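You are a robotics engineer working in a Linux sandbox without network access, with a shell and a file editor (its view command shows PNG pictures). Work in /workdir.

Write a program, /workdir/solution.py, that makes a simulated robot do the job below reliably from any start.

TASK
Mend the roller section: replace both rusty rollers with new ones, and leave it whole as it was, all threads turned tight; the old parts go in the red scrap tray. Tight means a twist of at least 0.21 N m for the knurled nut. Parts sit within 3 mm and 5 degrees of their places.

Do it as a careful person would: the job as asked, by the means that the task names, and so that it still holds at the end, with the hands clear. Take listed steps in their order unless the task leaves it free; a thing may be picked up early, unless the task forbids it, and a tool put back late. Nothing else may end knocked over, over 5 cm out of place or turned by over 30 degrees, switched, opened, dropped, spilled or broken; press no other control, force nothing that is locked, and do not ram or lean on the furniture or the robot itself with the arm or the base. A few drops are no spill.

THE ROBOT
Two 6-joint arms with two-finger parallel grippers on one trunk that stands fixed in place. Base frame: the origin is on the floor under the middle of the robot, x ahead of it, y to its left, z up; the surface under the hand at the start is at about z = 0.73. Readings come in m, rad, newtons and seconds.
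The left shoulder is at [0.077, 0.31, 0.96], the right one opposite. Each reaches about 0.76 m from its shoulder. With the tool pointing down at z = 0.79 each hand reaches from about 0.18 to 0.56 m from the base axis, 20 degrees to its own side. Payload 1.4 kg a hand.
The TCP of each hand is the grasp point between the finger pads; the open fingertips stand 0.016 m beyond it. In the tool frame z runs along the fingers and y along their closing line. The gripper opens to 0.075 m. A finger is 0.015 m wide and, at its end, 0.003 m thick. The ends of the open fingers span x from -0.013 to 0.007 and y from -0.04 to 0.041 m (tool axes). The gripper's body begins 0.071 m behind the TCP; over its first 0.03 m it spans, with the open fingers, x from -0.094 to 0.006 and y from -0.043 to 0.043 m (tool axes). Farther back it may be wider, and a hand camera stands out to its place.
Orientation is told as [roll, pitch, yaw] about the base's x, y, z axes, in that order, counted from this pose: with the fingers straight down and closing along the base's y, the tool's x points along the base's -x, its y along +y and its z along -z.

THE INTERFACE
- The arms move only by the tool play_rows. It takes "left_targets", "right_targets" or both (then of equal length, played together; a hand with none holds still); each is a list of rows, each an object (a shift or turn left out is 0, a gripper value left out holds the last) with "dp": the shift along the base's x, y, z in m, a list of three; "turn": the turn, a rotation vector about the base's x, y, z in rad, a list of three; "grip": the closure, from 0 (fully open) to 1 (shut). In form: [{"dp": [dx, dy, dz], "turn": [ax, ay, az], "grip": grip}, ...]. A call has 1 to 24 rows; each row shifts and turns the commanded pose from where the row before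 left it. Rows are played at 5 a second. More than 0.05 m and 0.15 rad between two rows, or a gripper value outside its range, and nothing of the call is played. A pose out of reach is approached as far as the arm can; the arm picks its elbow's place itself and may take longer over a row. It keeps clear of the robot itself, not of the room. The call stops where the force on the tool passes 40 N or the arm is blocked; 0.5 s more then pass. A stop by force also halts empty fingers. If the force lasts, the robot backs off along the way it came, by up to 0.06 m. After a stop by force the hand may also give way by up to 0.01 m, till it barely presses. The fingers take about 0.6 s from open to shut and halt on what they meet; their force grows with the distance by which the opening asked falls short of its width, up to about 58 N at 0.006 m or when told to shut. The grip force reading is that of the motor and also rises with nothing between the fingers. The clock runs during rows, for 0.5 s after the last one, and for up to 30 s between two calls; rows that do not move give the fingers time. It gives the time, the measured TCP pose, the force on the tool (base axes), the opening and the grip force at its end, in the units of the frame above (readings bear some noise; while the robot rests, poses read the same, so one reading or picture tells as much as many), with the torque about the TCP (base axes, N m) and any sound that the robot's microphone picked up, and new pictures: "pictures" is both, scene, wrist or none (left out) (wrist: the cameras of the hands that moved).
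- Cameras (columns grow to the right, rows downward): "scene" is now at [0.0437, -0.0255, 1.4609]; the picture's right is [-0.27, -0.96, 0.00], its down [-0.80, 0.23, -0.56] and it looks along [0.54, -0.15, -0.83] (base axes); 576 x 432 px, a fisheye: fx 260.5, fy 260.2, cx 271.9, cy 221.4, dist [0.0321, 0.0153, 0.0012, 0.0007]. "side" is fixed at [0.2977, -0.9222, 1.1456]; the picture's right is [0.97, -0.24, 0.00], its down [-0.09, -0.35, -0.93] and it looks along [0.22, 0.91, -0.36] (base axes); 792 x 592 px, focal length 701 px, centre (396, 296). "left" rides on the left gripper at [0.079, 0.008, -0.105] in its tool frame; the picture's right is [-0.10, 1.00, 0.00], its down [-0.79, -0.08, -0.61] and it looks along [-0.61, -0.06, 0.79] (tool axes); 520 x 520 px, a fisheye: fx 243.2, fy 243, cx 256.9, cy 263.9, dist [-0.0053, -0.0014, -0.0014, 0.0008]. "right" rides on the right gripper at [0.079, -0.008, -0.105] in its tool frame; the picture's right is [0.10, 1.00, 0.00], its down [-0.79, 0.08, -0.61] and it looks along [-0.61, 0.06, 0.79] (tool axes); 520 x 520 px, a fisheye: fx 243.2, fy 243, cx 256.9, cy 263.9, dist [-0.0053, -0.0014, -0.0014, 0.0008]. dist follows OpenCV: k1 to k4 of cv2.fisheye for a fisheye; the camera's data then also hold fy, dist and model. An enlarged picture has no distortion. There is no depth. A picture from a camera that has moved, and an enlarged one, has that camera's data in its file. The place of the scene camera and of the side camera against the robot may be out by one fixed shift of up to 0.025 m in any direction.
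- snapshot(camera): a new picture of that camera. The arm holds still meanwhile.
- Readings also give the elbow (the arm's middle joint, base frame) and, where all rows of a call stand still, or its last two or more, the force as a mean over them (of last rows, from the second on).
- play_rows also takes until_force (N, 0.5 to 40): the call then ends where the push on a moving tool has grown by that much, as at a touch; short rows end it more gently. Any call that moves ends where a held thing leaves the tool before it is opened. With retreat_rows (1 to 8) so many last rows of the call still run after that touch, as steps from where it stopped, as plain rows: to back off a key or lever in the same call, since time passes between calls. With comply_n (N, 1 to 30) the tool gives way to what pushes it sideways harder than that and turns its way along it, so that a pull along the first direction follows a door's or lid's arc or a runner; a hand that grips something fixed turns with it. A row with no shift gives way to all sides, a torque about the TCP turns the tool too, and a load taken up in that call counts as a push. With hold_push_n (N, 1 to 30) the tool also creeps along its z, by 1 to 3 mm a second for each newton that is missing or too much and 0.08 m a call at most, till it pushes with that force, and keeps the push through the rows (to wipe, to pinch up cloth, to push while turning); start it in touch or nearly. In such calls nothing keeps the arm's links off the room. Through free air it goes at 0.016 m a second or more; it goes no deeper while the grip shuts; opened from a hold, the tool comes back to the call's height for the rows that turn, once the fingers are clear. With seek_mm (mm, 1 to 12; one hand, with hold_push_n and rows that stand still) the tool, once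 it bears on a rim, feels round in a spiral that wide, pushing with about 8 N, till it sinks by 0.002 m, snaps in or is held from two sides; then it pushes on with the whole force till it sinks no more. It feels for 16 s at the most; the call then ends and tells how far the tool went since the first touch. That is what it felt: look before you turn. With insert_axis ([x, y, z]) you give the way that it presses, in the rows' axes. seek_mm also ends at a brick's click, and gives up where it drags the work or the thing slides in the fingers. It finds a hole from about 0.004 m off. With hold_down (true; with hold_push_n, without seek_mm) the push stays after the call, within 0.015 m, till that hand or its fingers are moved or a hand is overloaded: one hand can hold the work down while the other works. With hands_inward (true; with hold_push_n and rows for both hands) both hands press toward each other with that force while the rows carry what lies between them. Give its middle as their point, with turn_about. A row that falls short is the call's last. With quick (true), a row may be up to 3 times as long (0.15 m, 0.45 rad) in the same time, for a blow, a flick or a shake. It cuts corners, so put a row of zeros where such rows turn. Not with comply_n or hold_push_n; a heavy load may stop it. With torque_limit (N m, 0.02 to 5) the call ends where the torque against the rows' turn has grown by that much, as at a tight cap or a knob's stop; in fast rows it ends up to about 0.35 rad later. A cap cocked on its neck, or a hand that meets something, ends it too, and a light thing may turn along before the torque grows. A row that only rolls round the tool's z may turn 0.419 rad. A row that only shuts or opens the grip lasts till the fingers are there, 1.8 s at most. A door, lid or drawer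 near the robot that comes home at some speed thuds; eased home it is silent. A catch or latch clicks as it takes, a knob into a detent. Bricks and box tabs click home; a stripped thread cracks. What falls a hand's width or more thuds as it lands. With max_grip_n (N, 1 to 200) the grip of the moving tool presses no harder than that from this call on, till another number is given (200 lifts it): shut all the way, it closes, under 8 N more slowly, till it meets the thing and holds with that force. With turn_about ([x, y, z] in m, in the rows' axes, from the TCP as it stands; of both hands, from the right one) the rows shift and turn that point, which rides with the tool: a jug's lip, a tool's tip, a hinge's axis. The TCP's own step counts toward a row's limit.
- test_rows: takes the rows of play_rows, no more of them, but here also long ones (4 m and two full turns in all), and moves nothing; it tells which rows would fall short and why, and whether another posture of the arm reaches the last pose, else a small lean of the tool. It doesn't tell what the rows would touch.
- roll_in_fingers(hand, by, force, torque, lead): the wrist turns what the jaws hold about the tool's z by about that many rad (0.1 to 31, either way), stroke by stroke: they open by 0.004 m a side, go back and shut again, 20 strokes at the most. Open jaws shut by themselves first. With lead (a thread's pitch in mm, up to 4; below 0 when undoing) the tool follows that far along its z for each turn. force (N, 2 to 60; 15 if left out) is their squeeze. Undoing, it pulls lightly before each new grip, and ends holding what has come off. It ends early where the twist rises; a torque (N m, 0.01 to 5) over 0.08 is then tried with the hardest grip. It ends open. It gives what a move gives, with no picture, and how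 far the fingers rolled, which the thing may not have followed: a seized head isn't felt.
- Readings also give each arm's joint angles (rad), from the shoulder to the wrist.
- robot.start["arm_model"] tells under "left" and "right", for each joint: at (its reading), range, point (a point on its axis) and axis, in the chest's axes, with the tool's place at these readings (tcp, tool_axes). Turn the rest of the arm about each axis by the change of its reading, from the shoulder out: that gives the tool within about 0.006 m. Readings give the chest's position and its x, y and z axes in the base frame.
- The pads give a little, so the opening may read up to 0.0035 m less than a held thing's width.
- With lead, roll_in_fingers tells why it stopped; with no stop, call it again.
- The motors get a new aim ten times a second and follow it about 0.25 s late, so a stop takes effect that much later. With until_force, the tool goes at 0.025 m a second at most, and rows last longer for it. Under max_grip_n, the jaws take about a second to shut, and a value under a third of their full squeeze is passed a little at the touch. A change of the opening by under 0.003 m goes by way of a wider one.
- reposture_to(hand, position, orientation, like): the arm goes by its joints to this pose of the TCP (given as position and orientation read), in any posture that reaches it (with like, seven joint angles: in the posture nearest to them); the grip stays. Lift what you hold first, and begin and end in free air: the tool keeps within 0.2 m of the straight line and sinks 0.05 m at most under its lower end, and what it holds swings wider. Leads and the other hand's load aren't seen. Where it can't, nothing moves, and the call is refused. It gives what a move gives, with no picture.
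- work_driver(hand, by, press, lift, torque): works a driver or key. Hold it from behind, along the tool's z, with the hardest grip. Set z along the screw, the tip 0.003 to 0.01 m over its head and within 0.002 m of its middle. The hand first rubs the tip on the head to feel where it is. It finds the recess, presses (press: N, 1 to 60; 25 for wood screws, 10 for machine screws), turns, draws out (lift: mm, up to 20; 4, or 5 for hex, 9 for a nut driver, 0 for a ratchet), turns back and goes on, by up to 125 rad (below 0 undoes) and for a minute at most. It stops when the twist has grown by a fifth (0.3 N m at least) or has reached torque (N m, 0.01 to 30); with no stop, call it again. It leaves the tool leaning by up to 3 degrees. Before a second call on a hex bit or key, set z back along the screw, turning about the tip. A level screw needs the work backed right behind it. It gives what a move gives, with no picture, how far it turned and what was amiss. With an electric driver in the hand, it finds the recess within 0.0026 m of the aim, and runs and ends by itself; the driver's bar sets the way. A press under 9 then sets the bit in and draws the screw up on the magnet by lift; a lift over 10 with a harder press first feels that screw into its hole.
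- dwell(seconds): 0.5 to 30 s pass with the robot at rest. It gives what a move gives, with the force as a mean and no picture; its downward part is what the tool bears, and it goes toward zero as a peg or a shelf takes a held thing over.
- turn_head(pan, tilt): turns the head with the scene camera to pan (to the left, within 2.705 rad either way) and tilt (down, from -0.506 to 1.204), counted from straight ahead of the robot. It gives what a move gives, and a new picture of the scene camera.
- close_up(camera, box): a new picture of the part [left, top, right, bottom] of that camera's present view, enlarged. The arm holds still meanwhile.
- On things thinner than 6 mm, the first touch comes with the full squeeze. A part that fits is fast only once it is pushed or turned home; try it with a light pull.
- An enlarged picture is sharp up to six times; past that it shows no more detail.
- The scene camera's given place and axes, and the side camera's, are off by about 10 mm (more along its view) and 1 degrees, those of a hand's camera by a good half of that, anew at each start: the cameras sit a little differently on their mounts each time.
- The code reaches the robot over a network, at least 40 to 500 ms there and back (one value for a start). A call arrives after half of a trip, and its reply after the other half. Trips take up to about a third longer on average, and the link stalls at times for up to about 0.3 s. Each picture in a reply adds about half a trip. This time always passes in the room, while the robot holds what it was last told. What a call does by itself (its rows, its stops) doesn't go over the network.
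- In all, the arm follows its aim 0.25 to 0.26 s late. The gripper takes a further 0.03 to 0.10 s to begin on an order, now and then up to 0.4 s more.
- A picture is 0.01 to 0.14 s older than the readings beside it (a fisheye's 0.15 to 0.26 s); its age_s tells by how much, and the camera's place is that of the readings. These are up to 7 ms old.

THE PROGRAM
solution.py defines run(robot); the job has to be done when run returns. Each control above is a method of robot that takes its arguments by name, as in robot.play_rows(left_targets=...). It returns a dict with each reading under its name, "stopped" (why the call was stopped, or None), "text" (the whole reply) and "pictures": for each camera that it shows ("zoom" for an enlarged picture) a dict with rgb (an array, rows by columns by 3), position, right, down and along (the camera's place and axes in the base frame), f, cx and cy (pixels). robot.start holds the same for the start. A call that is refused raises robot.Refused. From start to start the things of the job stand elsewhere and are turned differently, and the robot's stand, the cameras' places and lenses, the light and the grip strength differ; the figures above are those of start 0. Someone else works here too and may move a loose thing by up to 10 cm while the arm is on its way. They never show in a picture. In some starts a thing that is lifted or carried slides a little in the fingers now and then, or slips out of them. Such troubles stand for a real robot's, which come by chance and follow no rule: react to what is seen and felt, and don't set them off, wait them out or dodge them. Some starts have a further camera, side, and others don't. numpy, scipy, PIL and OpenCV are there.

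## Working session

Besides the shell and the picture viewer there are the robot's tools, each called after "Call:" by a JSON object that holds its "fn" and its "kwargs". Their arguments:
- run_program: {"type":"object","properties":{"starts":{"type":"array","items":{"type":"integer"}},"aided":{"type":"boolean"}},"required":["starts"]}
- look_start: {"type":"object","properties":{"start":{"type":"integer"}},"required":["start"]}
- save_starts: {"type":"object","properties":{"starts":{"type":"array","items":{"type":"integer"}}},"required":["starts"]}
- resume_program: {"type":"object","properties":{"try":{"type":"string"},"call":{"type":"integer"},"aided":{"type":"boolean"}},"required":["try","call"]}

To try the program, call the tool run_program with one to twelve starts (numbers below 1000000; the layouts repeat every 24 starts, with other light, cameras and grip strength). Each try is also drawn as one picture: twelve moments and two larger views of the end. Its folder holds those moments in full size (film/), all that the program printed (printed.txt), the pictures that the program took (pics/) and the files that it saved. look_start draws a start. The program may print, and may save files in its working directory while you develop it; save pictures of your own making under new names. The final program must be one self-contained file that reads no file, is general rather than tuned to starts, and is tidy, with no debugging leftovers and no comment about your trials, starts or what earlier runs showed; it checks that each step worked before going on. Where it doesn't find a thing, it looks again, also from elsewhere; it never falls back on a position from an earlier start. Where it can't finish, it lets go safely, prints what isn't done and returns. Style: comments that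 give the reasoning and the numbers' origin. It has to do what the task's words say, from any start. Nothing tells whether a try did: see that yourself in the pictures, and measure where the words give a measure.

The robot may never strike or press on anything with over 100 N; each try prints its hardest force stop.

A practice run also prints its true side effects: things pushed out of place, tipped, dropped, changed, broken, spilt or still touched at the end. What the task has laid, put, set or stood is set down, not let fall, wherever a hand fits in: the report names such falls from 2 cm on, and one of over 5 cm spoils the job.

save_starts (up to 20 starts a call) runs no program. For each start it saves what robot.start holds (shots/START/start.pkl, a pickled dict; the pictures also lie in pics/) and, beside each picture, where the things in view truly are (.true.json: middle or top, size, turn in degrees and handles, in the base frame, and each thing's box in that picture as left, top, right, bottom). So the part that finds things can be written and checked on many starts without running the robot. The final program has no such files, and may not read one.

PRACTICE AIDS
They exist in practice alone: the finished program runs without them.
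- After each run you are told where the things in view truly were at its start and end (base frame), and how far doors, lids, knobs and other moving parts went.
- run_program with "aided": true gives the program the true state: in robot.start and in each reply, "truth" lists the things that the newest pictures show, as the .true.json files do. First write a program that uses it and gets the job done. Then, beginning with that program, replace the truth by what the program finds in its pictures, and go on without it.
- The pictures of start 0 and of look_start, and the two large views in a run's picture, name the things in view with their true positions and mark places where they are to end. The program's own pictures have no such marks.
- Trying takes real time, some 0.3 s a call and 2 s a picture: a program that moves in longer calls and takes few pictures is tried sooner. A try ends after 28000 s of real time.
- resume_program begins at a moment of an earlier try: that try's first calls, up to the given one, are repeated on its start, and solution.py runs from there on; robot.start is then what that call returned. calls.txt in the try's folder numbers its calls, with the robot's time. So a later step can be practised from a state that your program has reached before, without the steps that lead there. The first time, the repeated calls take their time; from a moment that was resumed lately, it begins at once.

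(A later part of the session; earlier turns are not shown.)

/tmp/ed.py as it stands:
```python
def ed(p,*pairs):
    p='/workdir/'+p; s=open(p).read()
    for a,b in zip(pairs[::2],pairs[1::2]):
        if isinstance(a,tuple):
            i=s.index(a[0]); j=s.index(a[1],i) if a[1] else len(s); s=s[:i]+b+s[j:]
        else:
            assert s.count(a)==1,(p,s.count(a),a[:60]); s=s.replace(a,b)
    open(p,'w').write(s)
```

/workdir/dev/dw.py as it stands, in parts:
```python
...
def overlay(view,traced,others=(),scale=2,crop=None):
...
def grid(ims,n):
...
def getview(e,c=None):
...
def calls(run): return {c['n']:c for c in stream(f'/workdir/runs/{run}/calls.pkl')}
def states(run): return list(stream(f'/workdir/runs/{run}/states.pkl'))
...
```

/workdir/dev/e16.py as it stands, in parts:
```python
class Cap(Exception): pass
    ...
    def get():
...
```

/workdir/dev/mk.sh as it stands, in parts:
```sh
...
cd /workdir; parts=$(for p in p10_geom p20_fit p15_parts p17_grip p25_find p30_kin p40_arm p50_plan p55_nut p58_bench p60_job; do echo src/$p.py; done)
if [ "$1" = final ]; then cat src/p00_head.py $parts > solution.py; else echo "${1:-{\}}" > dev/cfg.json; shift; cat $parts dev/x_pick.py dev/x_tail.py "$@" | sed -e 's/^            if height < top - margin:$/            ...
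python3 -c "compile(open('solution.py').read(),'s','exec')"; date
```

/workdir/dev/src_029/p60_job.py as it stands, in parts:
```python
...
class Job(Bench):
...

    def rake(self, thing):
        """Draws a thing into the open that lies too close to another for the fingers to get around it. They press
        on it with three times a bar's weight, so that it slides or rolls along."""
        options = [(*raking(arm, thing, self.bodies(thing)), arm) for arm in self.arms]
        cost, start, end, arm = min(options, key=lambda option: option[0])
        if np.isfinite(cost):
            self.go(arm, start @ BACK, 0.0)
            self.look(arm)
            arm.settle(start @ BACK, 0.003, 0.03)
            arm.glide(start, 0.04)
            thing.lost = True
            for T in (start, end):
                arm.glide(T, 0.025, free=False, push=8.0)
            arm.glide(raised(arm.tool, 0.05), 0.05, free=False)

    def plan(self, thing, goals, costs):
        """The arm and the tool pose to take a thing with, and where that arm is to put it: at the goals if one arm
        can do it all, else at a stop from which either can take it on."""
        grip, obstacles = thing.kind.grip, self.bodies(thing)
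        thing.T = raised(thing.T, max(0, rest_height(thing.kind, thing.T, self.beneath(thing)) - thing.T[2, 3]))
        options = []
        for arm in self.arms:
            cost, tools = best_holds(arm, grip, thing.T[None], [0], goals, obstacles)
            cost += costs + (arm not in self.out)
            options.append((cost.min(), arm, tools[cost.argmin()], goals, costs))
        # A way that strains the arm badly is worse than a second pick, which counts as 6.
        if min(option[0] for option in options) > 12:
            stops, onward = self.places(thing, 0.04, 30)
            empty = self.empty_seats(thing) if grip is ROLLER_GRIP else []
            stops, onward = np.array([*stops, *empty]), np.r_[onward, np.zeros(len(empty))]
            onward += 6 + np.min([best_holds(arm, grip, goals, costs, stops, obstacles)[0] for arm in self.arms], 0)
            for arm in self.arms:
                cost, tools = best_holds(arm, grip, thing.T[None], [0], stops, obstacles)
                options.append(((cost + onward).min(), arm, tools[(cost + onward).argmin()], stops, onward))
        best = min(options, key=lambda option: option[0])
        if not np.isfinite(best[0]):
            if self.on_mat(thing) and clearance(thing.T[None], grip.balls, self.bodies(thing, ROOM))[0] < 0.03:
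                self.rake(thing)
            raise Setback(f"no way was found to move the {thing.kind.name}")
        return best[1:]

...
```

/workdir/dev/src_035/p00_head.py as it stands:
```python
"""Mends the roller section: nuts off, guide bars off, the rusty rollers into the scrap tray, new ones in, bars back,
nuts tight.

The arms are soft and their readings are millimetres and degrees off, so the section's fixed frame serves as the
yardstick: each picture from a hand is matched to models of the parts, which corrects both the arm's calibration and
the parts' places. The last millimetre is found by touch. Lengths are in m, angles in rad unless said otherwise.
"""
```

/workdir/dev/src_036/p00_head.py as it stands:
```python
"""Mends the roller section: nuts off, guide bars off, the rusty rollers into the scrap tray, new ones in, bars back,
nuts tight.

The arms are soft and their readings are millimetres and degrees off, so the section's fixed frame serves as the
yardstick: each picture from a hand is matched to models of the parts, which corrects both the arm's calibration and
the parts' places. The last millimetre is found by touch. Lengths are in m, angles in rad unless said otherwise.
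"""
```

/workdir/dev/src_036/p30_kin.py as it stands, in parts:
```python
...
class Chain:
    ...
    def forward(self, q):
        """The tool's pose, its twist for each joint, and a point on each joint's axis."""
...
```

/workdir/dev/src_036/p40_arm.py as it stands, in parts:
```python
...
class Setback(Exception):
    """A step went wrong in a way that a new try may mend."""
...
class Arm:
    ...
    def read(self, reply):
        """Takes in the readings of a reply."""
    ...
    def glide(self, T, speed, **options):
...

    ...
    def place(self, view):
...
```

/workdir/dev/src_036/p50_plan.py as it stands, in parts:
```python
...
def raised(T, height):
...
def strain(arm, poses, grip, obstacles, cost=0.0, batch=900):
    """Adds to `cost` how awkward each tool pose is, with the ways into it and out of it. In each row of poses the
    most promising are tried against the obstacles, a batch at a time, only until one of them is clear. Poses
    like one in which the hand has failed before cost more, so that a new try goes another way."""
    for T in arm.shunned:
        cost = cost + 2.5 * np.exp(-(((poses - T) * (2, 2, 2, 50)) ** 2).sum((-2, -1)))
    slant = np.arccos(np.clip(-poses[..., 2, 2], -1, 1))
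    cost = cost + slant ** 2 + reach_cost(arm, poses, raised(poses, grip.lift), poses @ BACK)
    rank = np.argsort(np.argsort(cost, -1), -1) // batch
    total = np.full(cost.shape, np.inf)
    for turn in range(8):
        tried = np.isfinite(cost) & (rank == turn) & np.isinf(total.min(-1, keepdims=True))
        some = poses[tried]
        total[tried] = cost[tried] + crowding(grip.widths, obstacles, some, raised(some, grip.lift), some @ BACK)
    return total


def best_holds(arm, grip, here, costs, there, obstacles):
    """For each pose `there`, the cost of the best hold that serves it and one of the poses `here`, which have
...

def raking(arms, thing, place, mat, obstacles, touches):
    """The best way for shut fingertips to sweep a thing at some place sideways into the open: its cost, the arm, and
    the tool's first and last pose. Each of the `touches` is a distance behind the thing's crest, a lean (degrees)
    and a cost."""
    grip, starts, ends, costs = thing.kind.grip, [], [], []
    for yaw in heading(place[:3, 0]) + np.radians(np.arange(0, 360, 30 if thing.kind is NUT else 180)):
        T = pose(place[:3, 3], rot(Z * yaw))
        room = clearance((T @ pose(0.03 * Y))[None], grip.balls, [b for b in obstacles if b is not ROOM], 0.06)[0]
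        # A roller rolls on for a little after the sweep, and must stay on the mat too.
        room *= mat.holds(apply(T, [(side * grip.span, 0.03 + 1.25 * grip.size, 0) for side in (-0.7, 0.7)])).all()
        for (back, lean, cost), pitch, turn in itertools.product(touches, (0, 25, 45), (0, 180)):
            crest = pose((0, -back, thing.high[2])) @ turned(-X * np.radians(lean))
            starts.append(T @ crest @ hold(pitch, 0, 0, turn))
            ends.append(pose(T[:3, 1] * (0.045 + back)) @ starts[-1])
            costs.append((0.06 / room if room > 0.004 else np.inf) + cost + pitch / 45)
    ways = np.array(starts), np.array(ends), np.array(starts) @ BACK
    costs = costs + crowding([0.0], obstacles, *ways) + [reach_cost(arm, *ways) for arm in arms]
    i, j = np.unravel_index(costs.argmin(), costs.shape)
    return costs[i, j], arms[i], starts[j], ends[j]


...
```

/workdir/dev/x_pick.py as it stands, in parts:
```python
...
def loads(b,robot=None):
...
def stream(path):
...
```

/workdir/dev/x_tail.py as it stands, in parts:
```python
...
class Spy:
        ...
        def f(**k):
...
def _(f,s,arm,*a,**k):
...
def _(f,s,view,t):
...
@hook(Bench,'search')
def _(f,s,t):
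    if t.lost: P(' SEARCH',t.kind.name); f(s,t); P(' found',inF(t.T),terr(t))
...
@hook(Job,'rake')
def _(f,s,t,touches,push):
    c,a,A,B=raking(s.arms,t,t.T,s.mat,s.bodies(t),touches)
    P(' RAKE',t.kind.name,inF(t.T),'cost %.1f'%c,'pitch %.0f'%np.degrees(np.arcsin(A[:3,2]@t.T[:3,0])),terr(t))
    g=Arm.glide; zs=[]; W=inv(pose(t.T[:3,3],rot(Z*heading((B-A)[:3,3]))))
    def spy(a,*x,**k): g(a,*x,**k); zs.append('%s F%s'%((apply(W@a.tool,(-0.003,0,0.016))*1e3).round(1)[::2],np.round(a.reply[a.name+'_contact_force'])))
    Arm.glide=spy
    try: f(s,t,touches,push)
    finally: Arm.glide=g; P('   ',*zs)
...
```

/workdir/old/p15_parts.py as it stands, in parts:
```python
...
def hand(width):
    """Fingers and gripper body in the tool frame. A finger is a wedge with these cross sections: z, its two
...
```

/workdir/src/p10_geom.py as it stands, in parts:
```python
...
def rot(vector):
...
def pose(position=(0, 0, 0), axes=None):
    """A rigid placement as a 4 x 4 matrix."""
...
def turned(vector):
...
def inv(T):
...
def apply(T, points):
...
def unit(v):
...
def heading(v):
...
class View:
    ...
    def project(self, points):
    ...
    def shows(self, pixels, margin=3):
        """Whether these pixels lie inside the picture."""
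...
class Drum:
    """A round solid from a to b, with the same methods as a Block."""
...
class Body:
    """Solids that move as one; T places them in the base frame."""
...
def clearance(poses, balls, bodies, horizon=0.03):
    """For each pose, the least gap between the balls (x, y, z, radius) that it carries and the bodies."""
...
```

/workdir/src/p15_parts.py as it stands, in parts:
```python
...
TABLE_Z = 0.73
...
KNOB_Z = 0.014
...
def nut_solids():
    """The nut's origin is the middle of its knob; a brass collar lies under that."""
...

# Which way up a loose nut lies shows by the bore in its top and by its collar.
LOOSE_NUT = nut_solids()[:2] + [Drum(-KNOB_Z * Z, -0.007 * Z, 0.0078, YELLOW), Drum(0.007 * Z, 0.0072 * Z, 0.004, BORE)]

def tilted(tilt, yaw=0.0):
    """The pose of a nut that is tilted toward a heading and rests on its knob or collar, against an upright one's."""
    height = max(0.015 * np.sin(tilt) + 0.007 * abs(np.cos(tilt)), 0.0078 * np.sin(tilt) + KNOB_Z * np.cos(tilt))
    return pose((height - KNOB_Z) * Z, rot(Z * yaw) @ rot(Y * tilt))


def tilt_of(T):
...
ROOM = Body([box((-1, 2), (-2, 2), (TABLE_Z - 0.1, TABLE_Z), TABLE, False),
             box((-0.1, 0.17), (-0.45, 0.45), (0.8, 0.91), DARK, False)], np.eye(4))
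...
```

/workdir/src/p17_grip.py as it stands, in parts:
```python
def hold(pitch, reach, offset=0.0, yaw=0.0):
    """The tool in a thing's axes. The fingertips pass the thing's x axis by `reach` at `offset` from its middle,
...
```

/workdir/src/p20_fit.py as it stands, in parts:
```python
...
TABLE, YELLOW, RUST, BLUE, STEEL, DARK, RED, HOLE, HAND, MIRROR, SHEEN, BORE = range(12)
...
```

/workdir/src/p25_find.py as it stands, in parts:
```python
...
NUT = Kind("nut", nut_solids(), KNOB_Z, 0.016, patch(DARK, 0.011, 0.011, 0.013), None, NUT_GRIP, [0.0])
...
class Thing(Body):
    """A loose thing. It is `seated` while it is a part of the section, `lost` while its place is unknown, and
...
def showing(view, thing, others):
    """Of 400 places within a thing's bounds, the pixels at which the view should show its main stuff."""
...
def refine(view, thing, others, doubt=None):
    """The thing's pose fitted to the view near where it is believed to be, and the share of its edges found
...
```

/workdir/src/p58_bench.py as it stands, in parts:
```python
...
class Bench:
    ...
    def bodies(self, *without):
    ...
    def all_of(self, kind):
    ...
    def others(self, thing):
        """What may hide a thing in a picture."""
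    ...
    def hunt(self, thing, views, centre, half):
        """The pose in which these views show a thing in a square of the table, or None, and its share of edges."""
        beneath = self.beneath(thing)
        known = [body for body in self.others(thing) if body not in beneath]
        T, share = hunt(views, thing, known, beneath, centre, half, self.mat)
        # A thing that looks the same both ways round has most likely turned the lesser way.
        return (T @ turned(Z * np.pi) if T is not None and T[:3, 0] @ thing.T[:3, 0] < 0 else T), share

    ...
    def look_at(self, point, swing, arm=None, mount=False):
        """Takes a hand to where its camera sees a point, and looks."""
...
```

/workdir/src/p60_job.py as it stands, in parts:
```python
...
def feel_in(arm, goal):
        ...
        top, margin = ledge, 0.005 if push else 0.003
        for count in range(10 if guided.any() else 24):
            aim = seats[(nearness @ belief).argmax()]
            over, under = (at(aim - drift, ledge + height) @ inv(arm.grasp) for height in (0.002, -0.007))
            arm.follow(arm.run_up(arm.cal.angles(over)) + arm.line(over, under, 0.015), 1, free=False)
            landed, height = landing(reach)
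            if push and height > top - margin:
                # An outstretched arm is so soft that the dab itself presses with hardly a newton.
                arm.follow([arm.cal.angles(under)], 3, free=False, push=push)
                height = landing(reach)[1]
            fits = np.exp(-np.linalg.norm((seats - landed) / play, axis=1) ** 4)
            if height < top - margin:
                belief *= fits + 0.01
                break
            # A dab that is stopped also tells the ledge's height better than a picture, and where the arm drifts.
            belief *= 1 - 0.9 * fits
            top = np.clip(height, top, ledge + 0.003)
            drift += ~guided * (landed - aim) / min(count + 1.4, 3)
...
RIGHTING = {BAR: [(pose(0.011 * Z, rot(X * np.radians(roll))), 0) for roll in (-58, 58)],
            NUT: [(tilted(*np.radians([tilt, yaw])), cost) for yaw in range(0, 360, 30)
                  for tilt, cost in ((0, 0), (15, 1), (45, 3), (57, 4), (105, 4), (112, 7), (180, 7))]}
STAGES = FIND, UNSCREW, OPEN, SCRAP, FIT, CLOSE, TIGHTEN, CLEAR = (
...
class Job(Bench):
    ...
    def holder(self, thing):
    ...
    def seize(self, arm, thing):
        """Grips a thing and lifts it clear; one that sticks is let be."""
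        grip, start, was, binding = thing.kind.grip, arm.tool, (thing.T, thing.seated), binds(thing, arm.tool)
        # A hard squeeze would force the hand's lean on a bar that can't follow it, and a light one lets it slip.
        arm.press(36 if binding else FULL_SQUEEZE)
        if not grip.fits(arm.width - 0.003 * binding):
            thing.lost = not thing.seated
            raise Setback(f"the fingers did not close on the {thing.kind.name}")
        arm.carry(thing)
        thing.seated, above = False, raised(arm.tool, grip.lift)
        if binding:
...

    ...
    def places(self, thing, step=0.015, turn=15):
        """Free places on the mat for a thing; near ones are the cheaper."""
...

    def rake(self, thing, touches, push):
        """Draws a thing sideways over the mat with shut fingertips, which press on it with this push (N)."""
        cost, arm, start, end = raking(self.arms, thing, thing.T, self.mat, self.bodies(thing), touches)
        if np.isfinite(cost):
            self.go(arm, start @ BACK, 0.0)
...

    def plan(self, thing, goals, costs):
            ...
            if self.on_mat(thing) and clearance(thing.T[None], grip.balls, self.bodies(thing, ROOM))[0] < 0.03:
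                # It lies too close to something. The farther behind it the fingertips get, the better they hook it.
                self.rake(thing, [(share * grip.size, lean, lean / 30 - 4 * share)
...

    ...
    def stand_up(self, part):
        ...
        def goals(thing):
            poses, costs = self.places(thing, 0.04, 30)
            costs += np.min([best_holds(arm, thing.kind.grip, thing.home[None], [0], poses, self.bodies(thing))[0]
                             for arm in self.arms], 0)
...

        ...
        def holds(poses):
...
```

```bash
cd /workdir; for r in 322 26; do sed -n '/STEP 7/,$p' runs/038_start$r/out.txt | grep -v "stroke\|look\|pull\|turn\[" | sed 's/ moved \[[^]]*\]//; s/  */ /g' | cut -c1-150 | head -52; echo; done
```

```text
[26 92] STEP 7 nut
[28 106] locate nut 71 [-93. 0. 82. -0. 0.] err [-0.1 -0.3 4. ] yaw 0.0 tilt(true) 0.0
[28 106] believed tilt 0
[29 111] reach True [-0.5 -0.3 -1.3 -0.1 0.3 -0. ]
[65 230] grasp nut w 28.9 [-93.1 0.3 111. -45.2 -0.1] slid [ 0.9 0.1 0.6 -0. 0.2 -0. ] err [-0.1 -0.1 4. ] yaw 0.0 tilt(true) 1.0
[68 242] grasp nut w 28.9 [ 85.7 210. 29. 75. 0. ] slid [-0.1 0. 0.1 -0. 0. 0. ] err [-0.3 -0.4 5. ] yaw 0.0 tilt(true) 1.0
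[68 242] CHANGE new roller [136.2 85.8 20. 85. -1.4] -> [150.7 138.7 20. -89.2 -0.3] err [6.1 2.6 0. ] yaw 4.8 tilt(true) 0.0
[68 242] lower None [ 85.7 210. 29. 75. 0. ] F [0.1, 0.2, 1.0]
[70 249] grasp nut w 28.9 [ 88.7 247.9 29. 75. 0.3] slid [-0. -0. 0.1 0. -0. 0. ] err [-0.1 0.7 6. ] yaw 0.0 tilt(true) 1.0
[70 249] CHANGE new roller [150.7 138.7 20. -89.2 -0.3] -> [146.2 135.6 19.2 87.5 1.6] err [ 1.6 -0.5 -0.8] yaw 1.5 tilt(true) 0.0
[70 249] lower None [ 88.7 247.9 29. 75. 0.3] F [0.1, -0.6, 1.4]
[72 254] grasp nut w 28.9 [ 89.4 246.7 30. 75. 0.1] slid [-0. -0. 0. 0. -0. 0.] err [-0. 0.3 5. ] yaw 0.0 tilt(true) 1.0
[75 260] lower True [ 90.6 248.3 15.2 75.1 0.1] F [-2.0, -2.0, 6.1]
[75 260] LETGO tilt 0 slant 0
[78 265] locate nut 80 [ 90.8 248. 15.8 75.1 -0. ] err [0.7 0.8 5.8] yaw 0.0 tilt(true) 0.0
[78 265] believed tilt 0
[78 265] STEP 8 get
[80 269] locate nut 83 [ 90.6 247.3 16. 75.1 -0. ] err [0.4 0.2 6. ] yaw 0.0 tilt(true) 0.0
[80 269] believed tilt 0
[81 274] reach True [ 0.2 0.7 -0.8 0.3 0.1 -0.1]
[85 279] grasp nut w 28.9 [ 90.4 247.4 33.2 75.1 0.2] slid [ 0.6 -0.1 -0.3 0.1 -0.1 0.1] err [0.2 0.3 5.2] yaw 0.0 tilt(true) 0.0
[85 279] RESULT got err [0.2 0.3 5.2] yaw 0.0 tilt(true) 0.0 setbacks 0
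[87 289] DROP [106.2 284.7 64. 44.8 -0.8] 69.88979097865615
[88 290] STEP 9 get
[88 290] SEARCH nut
[91 298] found [ 95.2 215.5 7.6 -44.5 -0. ] err [ 0.1 1.6 -2.4] yaw 0.0 tilt(true) 180.0
[91 298] STANDUP believed tilt 180 err [ 0.1 1.6 -2.4] yaw 0.0 tilt(true) 180.0
[91 298] plan nut[l off-9 p28 t0]
[93 312] locate nut 40/55/41/35/41/43/26/16/22/11/20/40/37/48/37/21/21/16/19/22/22/10/37/58/27/46/21/31/40/39/48/46/36/31/12/45/26/32/45/29/19/48/40/4
[93 312] believed tilt 180
[94 326] reach True [-1.5 0. -0.9 -0.3 0.1 0.1]
[98 332] grasp nut w 27.8 [ 94.6 219.8 24.8 -14.4 0.1] slid [ -0.2 1.4 -0. -16.2 -0.1 -25.5] err [-1.2 3.8 -3.2] yaw 0.0 tilt(true) 180.0
[102 348] grasp nut w 27.8 [ 82. 199.9 31.9 -29.8 -69.2] slid [ 0. 0. 0. -0. -0. 0.] err [ 1.1 -2.6 0.9] yaw 0.0 tilt(true) 105.0
[105 356] lower True [ 81.9 201.1 20. -28.5 -68.8] F [1.1, -2.5, 8.6]
[105 356] LETGO tilt 105 slant 44
[108 360] locate nut 0/0/21/4/4/11/17/28/15/12/6/0/7/5/15/5/6/2/4/1/3/4/80 [ 65.4 225. 14.7 -44.5 -0. ] err [0.7 0.5 4.7] yaw 0.0 tilt(true) 0.0
[108 360] believed tilt 0
[111 371] locate nut 91 [ 64.1 226.9 15.5 15.5 0. ] err [-0.6 2.3 5.5] yaw 0.0 tilt(true) 0.0
[111 371] believed tilt 0
[112 375] reach True [-0.9 -1. -0.6 -0.1 0. -0. ]
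[116 380] grasp nut w 26.8 [ 64.8 227.7 33.1 15.5 0.4] slid [-0. 0.2 -0.6 0.1 -0.3 0.1] err [-1.3 3.2 5.1] yaw 0.0 tilt(true) 0.0
[116 380] RESULT got err [-1.3 3.2 5.1] yaw 0.0 tilt(true) 0.0 setbacks 0
[118 391] DROP [ 81. 201.4 64.8 33.5 27.8] 69.98029854340716
[119 393] STEP 10 get
[119 393] SEARCH nut
[122 400] found [ 34.6 194.5 7.5 -44.5 -0.1] err [-0.4 1.1 -2.5] yaw 0.0 tilt(true) 180.0
[122 400] STANDUP believed tilt 180 err [-0.4 1.1 -2.5] yaw 0.0 tilt(true) 180.0
[122 400] plan nut[l off-10 p32 t-0]
[124 416] locate nut 46/63/41/36/39/26/18/21/24/20/46/42/31/40/33/18/12/38/37/21/21/34/24/19/12/17/39/11/20/5/7/16/2/16/22/21/19/16/9/28/32/6/19/10/45
[124 416] believed tilt 180
[125 429] reach True [-0.5 -0.7 -0.2 -0.2 0.2 -0. ]
[129 434] grasp nut w 27.0 [ 35.8 195.8 23.8 -29.5 0.2] slid [ -0.2 0.1 0.1 -8. -0. -12.7] err [-0.6 2.4 -3.2] yaw 0.0 tilt(true) 180.0

[26 83] STEP 7 nut
[28 101] locate nut 61 [-93.1 0. 82.1 0. 0. ] err [-0.1 0. 4.1] yaw 0.0 tilt(true) 0.0
[28 101] believed tilt 0
[29 104] reach True [ 0.9 0.7 -0.1 0.1 -0.1 0. ]
[65 212] grasp nut w 28.4 [-93.3 -0.3 111.3 39.5 0.1] slid [ 0.2 0. -0.2 -0. 0. -0. ] err [-0.3 -0.3 4.3] yaw 0.0 tilt(true) 1.0
[68 220] grasp nut w 28.4 [-194.7 -181.9 30.7 69.8 -0. ] slid [ 0. -0.1 -0.2 0. -0. 0. ] err [ 0.3 -0.9 3.7] yaw 0.0 tilt(true) 0.0
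[71 225] lower True [-194.6 -180.8 13.9 69.6 -0.2] F [-2.3, -1.6, 9.2]
[71 225] LETGO tilt 0 slant 0
[74 228] locate nut 93 [-194.6 -181.6 14.3 69.6 -0. ] err [-0.6 -0.6 4.3] yaw 0.0 tilt(true) 0.0
[74 228] believed tilt 0
[74 228] STEP 8 get
[76 233] locate nut 92 [-194.4 -182.1 14.7 84.6 0. ] err [-0.4 -1.1 4.7] yaw 0.0 tilt(true) 0.0
[76 233] believed tilt 0
[77 237] reach True [-0.7 -1. -1.1 -0.1 0.2 -0.3]
[81 241] grasp nut w 28.5 [-194.4 -181.4 30.6 84.2 0.1] slid [-0.5 0.6 -0.1 -0.3 -0. 0.3] err [-0.4 -0.4 3.6] yaw 0.0 tilt(true) 0.0
[81 241] RESULT got err [-0.4 -0.4 3.6] yaw 0.0 tilt(true) 0.0 setbacks 0
[83 249] DROP [-155.9 -154.1 66. 33.8 48.3] 59.840647818328826
[84 250] STEP 9 get
[84 250] SEARCH nut
[86 256] found [-115.7 -119.8 15.9 -0.6 49. ] err [ 2.3 -0.8 2.9] yaw 0.0 tilt(true) 49.0
[86 256] STANDUP believed tilt 49 err [ 2.3 -0.8 2.9] yaw 0.0 tilt(true) 49.0
[86 256] plan nut[l off10 p-63 t-0]
[92 291] locate nut 45/42/24/34/35/51/60/83 [-115.1 -119.2 15.8 -0.2 -49. ] err [ 2.9 -0.2 2.8] yaw 0.0 tilt(true) 49.0
[92 291] believed tilt 49
[92 291] reach False 
[92 291] plan nut[l off-10 p63 t0]
[94 307] locate nut 45/45/86 [-115. -119.2 16. -0.2 -49. ] err [ 3. -0.2 3. ] yaw 0.0 tilt(true) 49.0
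[94 307] believed tilt 49
[95 311] reach True [ 0.4 1.5 0.2 0.2 -0.1 0.2]
[99 315] grasp nut w 26.9 [-115. -118.6 34.2 0.1 -49.2] slid [-0.6 -1.2 -0.3 0.2 -0.2 -0.2] err [ 3. -0.6 2.2] yaw 0.0 tilt(true) 49.0
[100 320] ! [('left hand out of reach, approached as far as the arm can', "row 11 (row 11: the arm would meet the robot's body; short by 0.006 m and 0
[100 320] SETBACK the left arm fell short
[100 320] lower failed [-165.2 -57.6 68.3 29.7 -56.2] F [0.1, 1.4, -0.4]
[106 329] STANDUP believed tilt 57 err [3.3 1.3 4. ] yaw 0.0 tilt(true) 56.0
[110 345] grasp nut w 26.9 [-192.2 81.4 29.6 74.7 -14.9] slid [-0.2 -0. 0.3 0. -0. 0. ] err [-0.2 -0.6 3.6] yaw 0.0 tilt(true) 15.0
[113 350] SETBACK the nut did not go down into its place
[113 350] lower failed [-190.8 81.9 25.4 75.2 -12.7] F [0.2, 7.5, 24.3]
[118 360] lower False [-194.2 84.3 81.5 74.9 -14.7] F [0.4, -1.6, 1.6]
[118 360] lower False [-194.2 84.3 81.5 74.9 -14.7] F [0.4, -1.6, 1.6]
[118 360] SETBACK the nut can't be set down as it is held
[121 369] lower False [-193.5 84.2 131.8 75.3 -14.7] F [0.3, -1.4, 1.7]
[121 369] SETBACK the nut can't be set down as it is held
[123 373] lower False [-193.3 84.3 132. 75.3 -14.7] F [0.9, -0.2, -0.7]
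[123 373] lower False [-193.3 84.3 132. 75.3 -14.7] F [0.9, -0.2, -0.7]
[123 373] SETBACK the nut can't be set down as it is held
[125 378] lower False [-193.4 84.4 132. 75.3 -14.7] F [-0.1, -0.2, -0.3]
[125 378] lower False [-193.4 84.4 132. 75.3 -14.7] F [-0.1, -0.2, -0.3]
[125 378] SETBACK the nut can't be set down as it is held
[127 383] lower False [-193.3 84.3 132.1 75.3 -14.7] F [-0.3, -1.0, -0.7]
[127 383] SETBACK the nut can't be set down as it is held
[129 388] lower False [-193.2 84.3 132.1 75.3 -14.7] F [-0.3, -0.4, -0.6]
[129 388] lower False [-193.2 84.3 132.1 75.3 -14.7] F [-0.3, -0.4, -0.6]
```

```bash
cd /workdir && python3 - <<'E'
exec(open('/workdir/dev/dw.py').read())
run='038_start26'
for n in (99,110):
    s=[s for s in states(run) if s['n']==n and s['what']=='grasp'][0]; job=loads(s['job']); arm=job.out[0]; A=inv(job.frame.T)@arm.tool
    print(n,arm.name,np.degrees(arm.q),'\n',A[:3].round(2),'wrist',apply(A,(-0.044,0,-0.2))*1e3,(apply(inv(job.frame.T),arm.chain.forward(arm.q)[2])*1e3).round(0).tolist())
E
ls runs/038_start26/film | head -20
```

```text
99 left [  69.53   60.09   62.38   49.44  103.96 -112.46] 
 [[ 0.97 -0.    0.24 -0.11]
 [-0.   -1.    0.   -0.12]
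 [ 0.24 -0.   -0.97  0.05]] wrist [-205.49 -119.06  231.6 ] [[-393.0, 334.0, 189.0], [-386.0, 315.0, 230.0], [-307.0, 100.0, 362.0], [-225.0, -124.0, 281.0], [-208.0, -170.0, 213.0], [-212.0, -135.0, 174.0]]
110 left [ 25.48  37.5  145.27 -18.57  43.51 102.07] 
 [[-0.23 -0.96 -0.17 -0.19]
 [-0.62  0.28 -0.73  0.09]
 [ 0.75 -0.06 -0.66  0.04]] wrist [-146.86  262.05  141.71] [[-393.0, 334.0, 189.0], [-375.0, 325.0, 230.0], [-230.0, 255.0, 440.0], [-187.0, 234.0, 192.0], [-134.0, 209.0, 131.0], [-174.0, 200.0, 97.0]]
00_0s.png
01_20s.png
02_56s.png
03_76s.png
04_107s.png
05_135s.png
06_171s.png
07_205s.png
08_249s.png
09_307s.png
10_383s.png
11_435s.png
```

```bash
cd /workdir && python3 - <<'E'
exec(open('/workdir/dev/ed.py').read())
ed('src/p15_parts.py',
('# Which way up a loose nut','\n\ndef tilted('),'''# Which way up a loose nut lies shows by its bore and its collar.
LOOSE_NUT = nut_solids()[:2] + [Drum(-KNOB_Z * Z, -0.007 * Z, 0.0078, YELLOW),
                                Drum(-0.0141 * Z, 0.0072 * Z, 0.004, BORE)]
''')
ed('src/p58_bench.py',
'''        return (T @ turned(Z * np.pi) if T is not None and T[:3, 0] @ thing.T[:3, 0] < 0 else T), share''',
'''        if T is not None and thing.kind is not NUT and T[:3, 0] @ thing.T[:3, 0] < 0:
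            T = T @ turned(Z * np.pi)
        return T, share''')
ed('src/p50_plan.py',
'''    slant = np.arccos(np.clip(-poses[..., 2, 2], -1, 1))
''','''    # The gripper's body is bulky on its -x side, toward which the hand may lean by 37 degrees at most.
    slant = np.where(poses[..., 2, 0] < 0.6, np.pi - tilt_of(poses), np.inf)
''',
('def raking(','    ways = np.array(starts)'),
'''def raking(arms, thing, mat, obstacles):
    """The best way for shut fingertips to sweep a thing sideways into the open: its cost, the arm, and the tool's
    first and last pose. The farther behind the thing's crest they get, the better they hook it."""
    grip, starts, ends, costs = thing.kind.grip, [], [], []
    for yaw in heading(thing.T[:3, 0]) + np.radians(np.arange(0, 360, 30 if thing.kind is NUT else 180)):
        T = pose(thing.T[:3, 3], rot(Z * yaw))
        room = clearance((T @ pose(0.03 * Y))[None], grip.balls, [b for b in obstacles if b is not ROOM], 0.06)[0]
        # A roller rolls on for a little after the sweep, and must stay on the mat too.
        room *= mat.holds(apply(T, [(side * grip.span, 0.03 + 1.25 * grip.size, 0) for side in (-0.7, 0.7)])).all()
        for back, lean, pitch, turn in itertools.product((0, 0.25, 0.5, 0.75), (0, 15, 30), (0, 25, 45), (0, 180)):
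            crest = pose((0, -back * grip.size, thing.high[2])) @ turned(-X * np.radians(lean))
            starts.append(T @ crest @ hold(pitch, 0, 0, turn))
            ends.append(pose(T[:3, 1] * (0.045 + back * grip.size)) @ starts[-1])
            costs.append((0.06 / room if room > 0.004 else np.inf) + lean / 30 + pitch / 45 - 4 * back)
''')
ed('src/p60_job.py',
('    def rake(self','        if np.isfinite(cost):'),'''    def rake(self, thing):
        """Draws a thing that lies too close to something over the mat with shut fingertips."""
        cost, arm, start, end = raking(self.arms, thing, self.mat, self.bodies(thing))
''',
'free=False, push=push)\n            arm.glide(raised(arm.tool, 0.05)','free=False, push=8.0)\n            arm.glide(raised(arm.tool, 0.05)',
('                # It lies too close to something.','            thing.lost = not thing.seated\n            raise Setback(f"no way'),'''                self.rake(thing)
            # The last view may also have misled, so the thing is looked for anew.
''',
('            poses, costs = self.places(thing, 0.04, 30)\n            costs += np.min','            futile'),
'''            poses, costs = (each[:100] for each in self.places(thing, 0.04, 30))
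            costs += np.min([best_holds(arm, thing.kind.grip, thing.home[None], [0], poses, self.bodies(thing))[0]
                             for arm in self.arms], 0)
            # A nut has so many holds and turns that only some places can be weighed before it is in the hand.
            kept = np.argsort(costs)[:50:12 if thing.kind is NUT and not self.holder(thing) else 1]
''',
'for yaw in range(0, 360, 30)\n','for yaw in range(0, 360, 40)\n')
ed('dev/x_tail.py','def _(f,s,t,touches,push):','def _(f,s,t):','raking(s.arms,t,t.T,s.mat,s.bodies(t),touches)','raking(s.arms,t,s.mat,s.bodies(t))','f(s,t,touches,push)','f(s,t)')
E
cat > tmp/t7.py <<'E'
exec(open('/workdir/dev/dw.py').read())
ims=[]
for run,n in (('038_start322',93),('038_start322',124),('038_start322',108),('038_start26',94)):
    job,arm,v=look_at(run,n,'located'); nut=job.things[6]; o=job.others(nut); T,sh=refine(v,nut,o); print(n,sh,np.degrees(tilt_of(T)))
    c=v.project(T[:3,3]).astype(int); ims.append(overlay(v,[Body(LOOSE_NUT,T)],o,5,(c[0]-32,c[1]-32,c[0]+32,c[1]+32)))
cv2.imwrite('tmp/a.png',grid(ims,4))
E
python3 tmp/t7.py & python3 tmp/t6.py 036_start326 036_start324; wait
```

```text
93 0.6218689843860311 179.96413384487838
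124 0.7000059906000251 179.9808293454308
108 0.7795942160157591 0.04347618559200549
94 0.8526435394304525 49.00137951421504
036_start326 [ 0.36 -0.29] 180/0 r sl33>112 c11 14s; 49/0 r sl4>15 c4 7s; 49/100 r sl22>15 c3 8s; 49/180 r sl22>15 c3 6s; 49/250 r sl22>15 c4 7s; 90/0 r sl9>57 c7 7s; 90/100 r sl15>45 c7 6s; 90/180 r sl15>45 c7 6s; 90/250 r sl27>57 c6 6s
036_start324 [0.26 0.21] 180/0 l sl27>105 c8 6s; 49/0 l sl22>0 c3 4s; 49/100 l sl22>0 c2 6s; 49/180 r sl14>15 c3 5s; 49/250 l sl24>0 c2 6s; 90/0 l sl17>45 c6 5s; 90/100 l sl39>15 c4 7s; 90/180 r sl15>45 c6 5s; 90/250 l sl15>45 c5 6s
```

View /workdir/tmp/a.png

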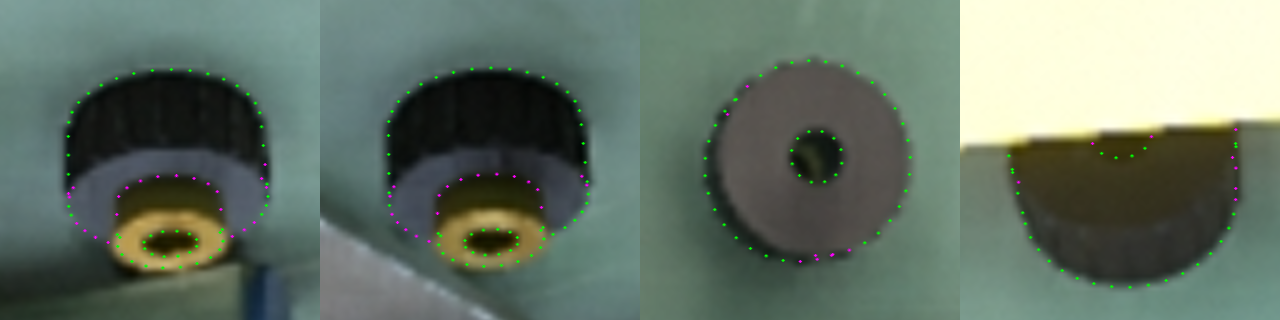

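```bash
cd /workdir && python3 - <<'E'
exec(open('/workdir/dev/ed.py').read())
ed('src/p15_parts.py','0.0078, YELLOW),','0.0078, RUST),','# Which way up a loose nut lies shows by its bore and its collar.','# Which way up a loose nut lies shows by its bore and its collar, whose brass has much the hue of rust.')
E
cat > tmp/t8.py <<'E'
exec(open('/workdir/dev/dw.py').read())
import collections
out=[]; rng=np.random.default_rng(0)
for run in sys.argv[1:]:
    C=calls(run); F=[c for c in stream(f'/workdir/runs/{run}/check.pkl')][-1]['F']
    if F is None: continue
    for s in states(run):
        if s['what'] not in ('located','grasp'): continue
        n=s['n']; job=loads(s['job']); arm=[a for a in job.arms if a.name==s['arm']][0]; job.out=[arm]
        if not C[n]['pics']: continue
        v=getview(C[n]); arm.place(v)
        for x in C[n]['r'].get('truth',[]):
            if x['name']!='knurled nut' or x['centre'][2]>0.747: continue
            p=apply(job.frame.T@inv(F),x['centre']); d=np.linalg.norm(p-v.T[:3,3]); tilt=x.get('tilt',0)
            if d>0.36 or not v.shows(v.project(p),20): continue
            nut=min(job.all_of(NUT),key=lambda t:np.linalg.norm(t.T[:3,3]-p)); o=job.others(nut); t=Thing(NUT,pose((p[0],p[1],TABLE_Z+KNOB_Z)+rng.normal(size=3)*(0.003,0.003,0)))
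            if len(showing(v,t,o))<120 or unit(p-v.T[:3,3])[2]>-0.42: continue
            T,sh=refine(v,t,o); out.append((run[-3:],n,round(tilt/45)*45,d,round(np.degrees(tilt_of(T))/45)*45,sh,np.linalg.norm((T[:3,3]-p)[:2])))
print(sorted(collections.Counter((o[2],'near' if o[3]<0.21 else 'far',o[4] if o[5] else -1,bool(o[5]>0.65)) for o in out).items()))
print('upright near share',np.percentile([o[5] for o in out if o[2]==0 and o[3]<0.21],[0,5,50]),'err',np.percentile([o[6]*1e3 for o in out if o[2]==0 and o[3]<0.21],[50,95,100]))
print([(o[0],o[1],o[4],round(float(o[3]),2),round(float(o[5]),2)) for o in out if o[2]==0 and (o[4] or not o[5])])
E
python3 tmp/t7.py; (python3 tmp/t8.py 036_start325 036_start327 036_start323 036_start322 032_start240 038_start322 034_start250 > tmp/o1 & python3 tmp/t8.py 036_start330 036_start324 036_start326 032_start249 032_start252 032_start256 032_start244 034_start300 038_start26 > tmp/o2; wait); cat tmp/o1 tmp/o2
```

```text
93 0.774818260683023 179.94745665696053
124 0.8456838112367071 179.97050324071208
108 0.7795942160157591 0.04347618559200549
94 0.8526435394304525 49.00137951421504
[((0, 'far', -1, False), 1), ((0, 'far', 0, True), 81), ((0, 'far', 45, True), 1), ((0, 'near', 0, False), 2), ((0, 'near', 0, True), 31), ((45, 'near', 45, True), 4), ((90, 'far', 45, True), 2), ((90, 'far', 90, True), 6), ((90, 'near', 90, True), 2), ((180, 'near', 180, True), 2)]
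upright near share [0.63 0.67 0.81] err [1.01 3.64 3.66]
[('323', 419, 0, 0.29, 0.0), ('250', 244, 45, 0.27, 0.71)]
[((0, 'far', 0, True), 95), ((0, 'far', 90, True), 1), ((0, 'near', 0, False), 1), ((0, 'near', 0, True), 68), ((45, 'far', 0, True), 1), ((45, 'far', 45, False), 2), ((45, 'far', 45, True), 1), ((45, 'far', 90, True), 1), ((45, 'near', 45, False), 3), ((45, 'near', 45, True), 11), ((90, 'far', 45, True), 2), ((90, 'far', 90, True), 6), ((90, 'near', 45, False), 1), ((90, 'near', 45, True), 3), ((90, 'near', 90, True), 7)]
upright near share [0.63 0.7  0.8 ] err [1.36 3.02 3.48]
[('326', 220, 90, 0.33, 0.96)]
```

```bash
cd /workdir && ls src dev | head -100 && cat dev/mk.sh && dev/mk.sh final && python3 dev/lint.py solution.py; wc -l solution.py; diff <(cat dev/final_035.py) solution.py | grep -c '^[<>]'
```

```text
dev:
b.sh
band.npy
cfg.json
dw.py
e10.py
e11.py
e12.py
e13.py
e14.py
e15.py
e16.py
e4.py
e5.py
e6.py
e7.py
e8.py
e9.py
ed.py
f.sh
final_035.py
g.sh
jumps.py
lint.py
looks
mk.sh
mock.py
o.sh
replay.py
s.sh
src_023
src_027
src_028
src_029
src_032
src_033
src_034
src_035
src_036
t_axle.py
t_band.py
t_barseat.py
t_calls.py
t_cmp.py
t_data.py
t_err.py
t_filter.py
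t_fit.py
t_grasp.py
t_hunt.py
t_hunt2.py
t_hunt3.py
t_lead.py
t_loc.py
t_map.py
t_mat.py
t_mem.py
t_mem2.py
t_nutcol.py
t_pose.py
t_survey.py
t_swing.py
x_log.py
x_pick.py
x_tail.py

src:
p00_head.py
p10_geom.py
p15_parts.py
p17_grip.py
p20_fit.py
p25_find.py
p30_kin.py
p40_arm.py
p50_plan.py
p55_nut.py
p58_bench.py
p60_job.py
#!/bin/bash
# mk.sh 'json cfg' [extra files] : dev build ; mk.sh final : clean build
cd /workdir; parts=$(for p in p10_geom p20_fit p15_parts p17_grip p25_find p30_kin p40_arm p50_plan p55_nut p58_bench p60_job; do echo src/$p.py; done)
if [ "$1" = final ]; then cat src/p00_head.py $parts > solution.py; else echo "${1:-{\}}" > dev/cfg.json; shift; cat $parts dev/x_pick.py dev/x_tail.py "$@" | sed -e 's/^            if height < top - margin:$/            DAB(arm, thing, aim, drift, landed, height, ledge)\n&/' > solution.py; fi
python3 -c "compile(open('solution.py').read(),'s','exec')"; date
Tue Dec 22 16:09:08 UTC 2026
no doc: ['hit', 'outline', 'goals']
long [] lines 2484
2484 solution.py
268
```

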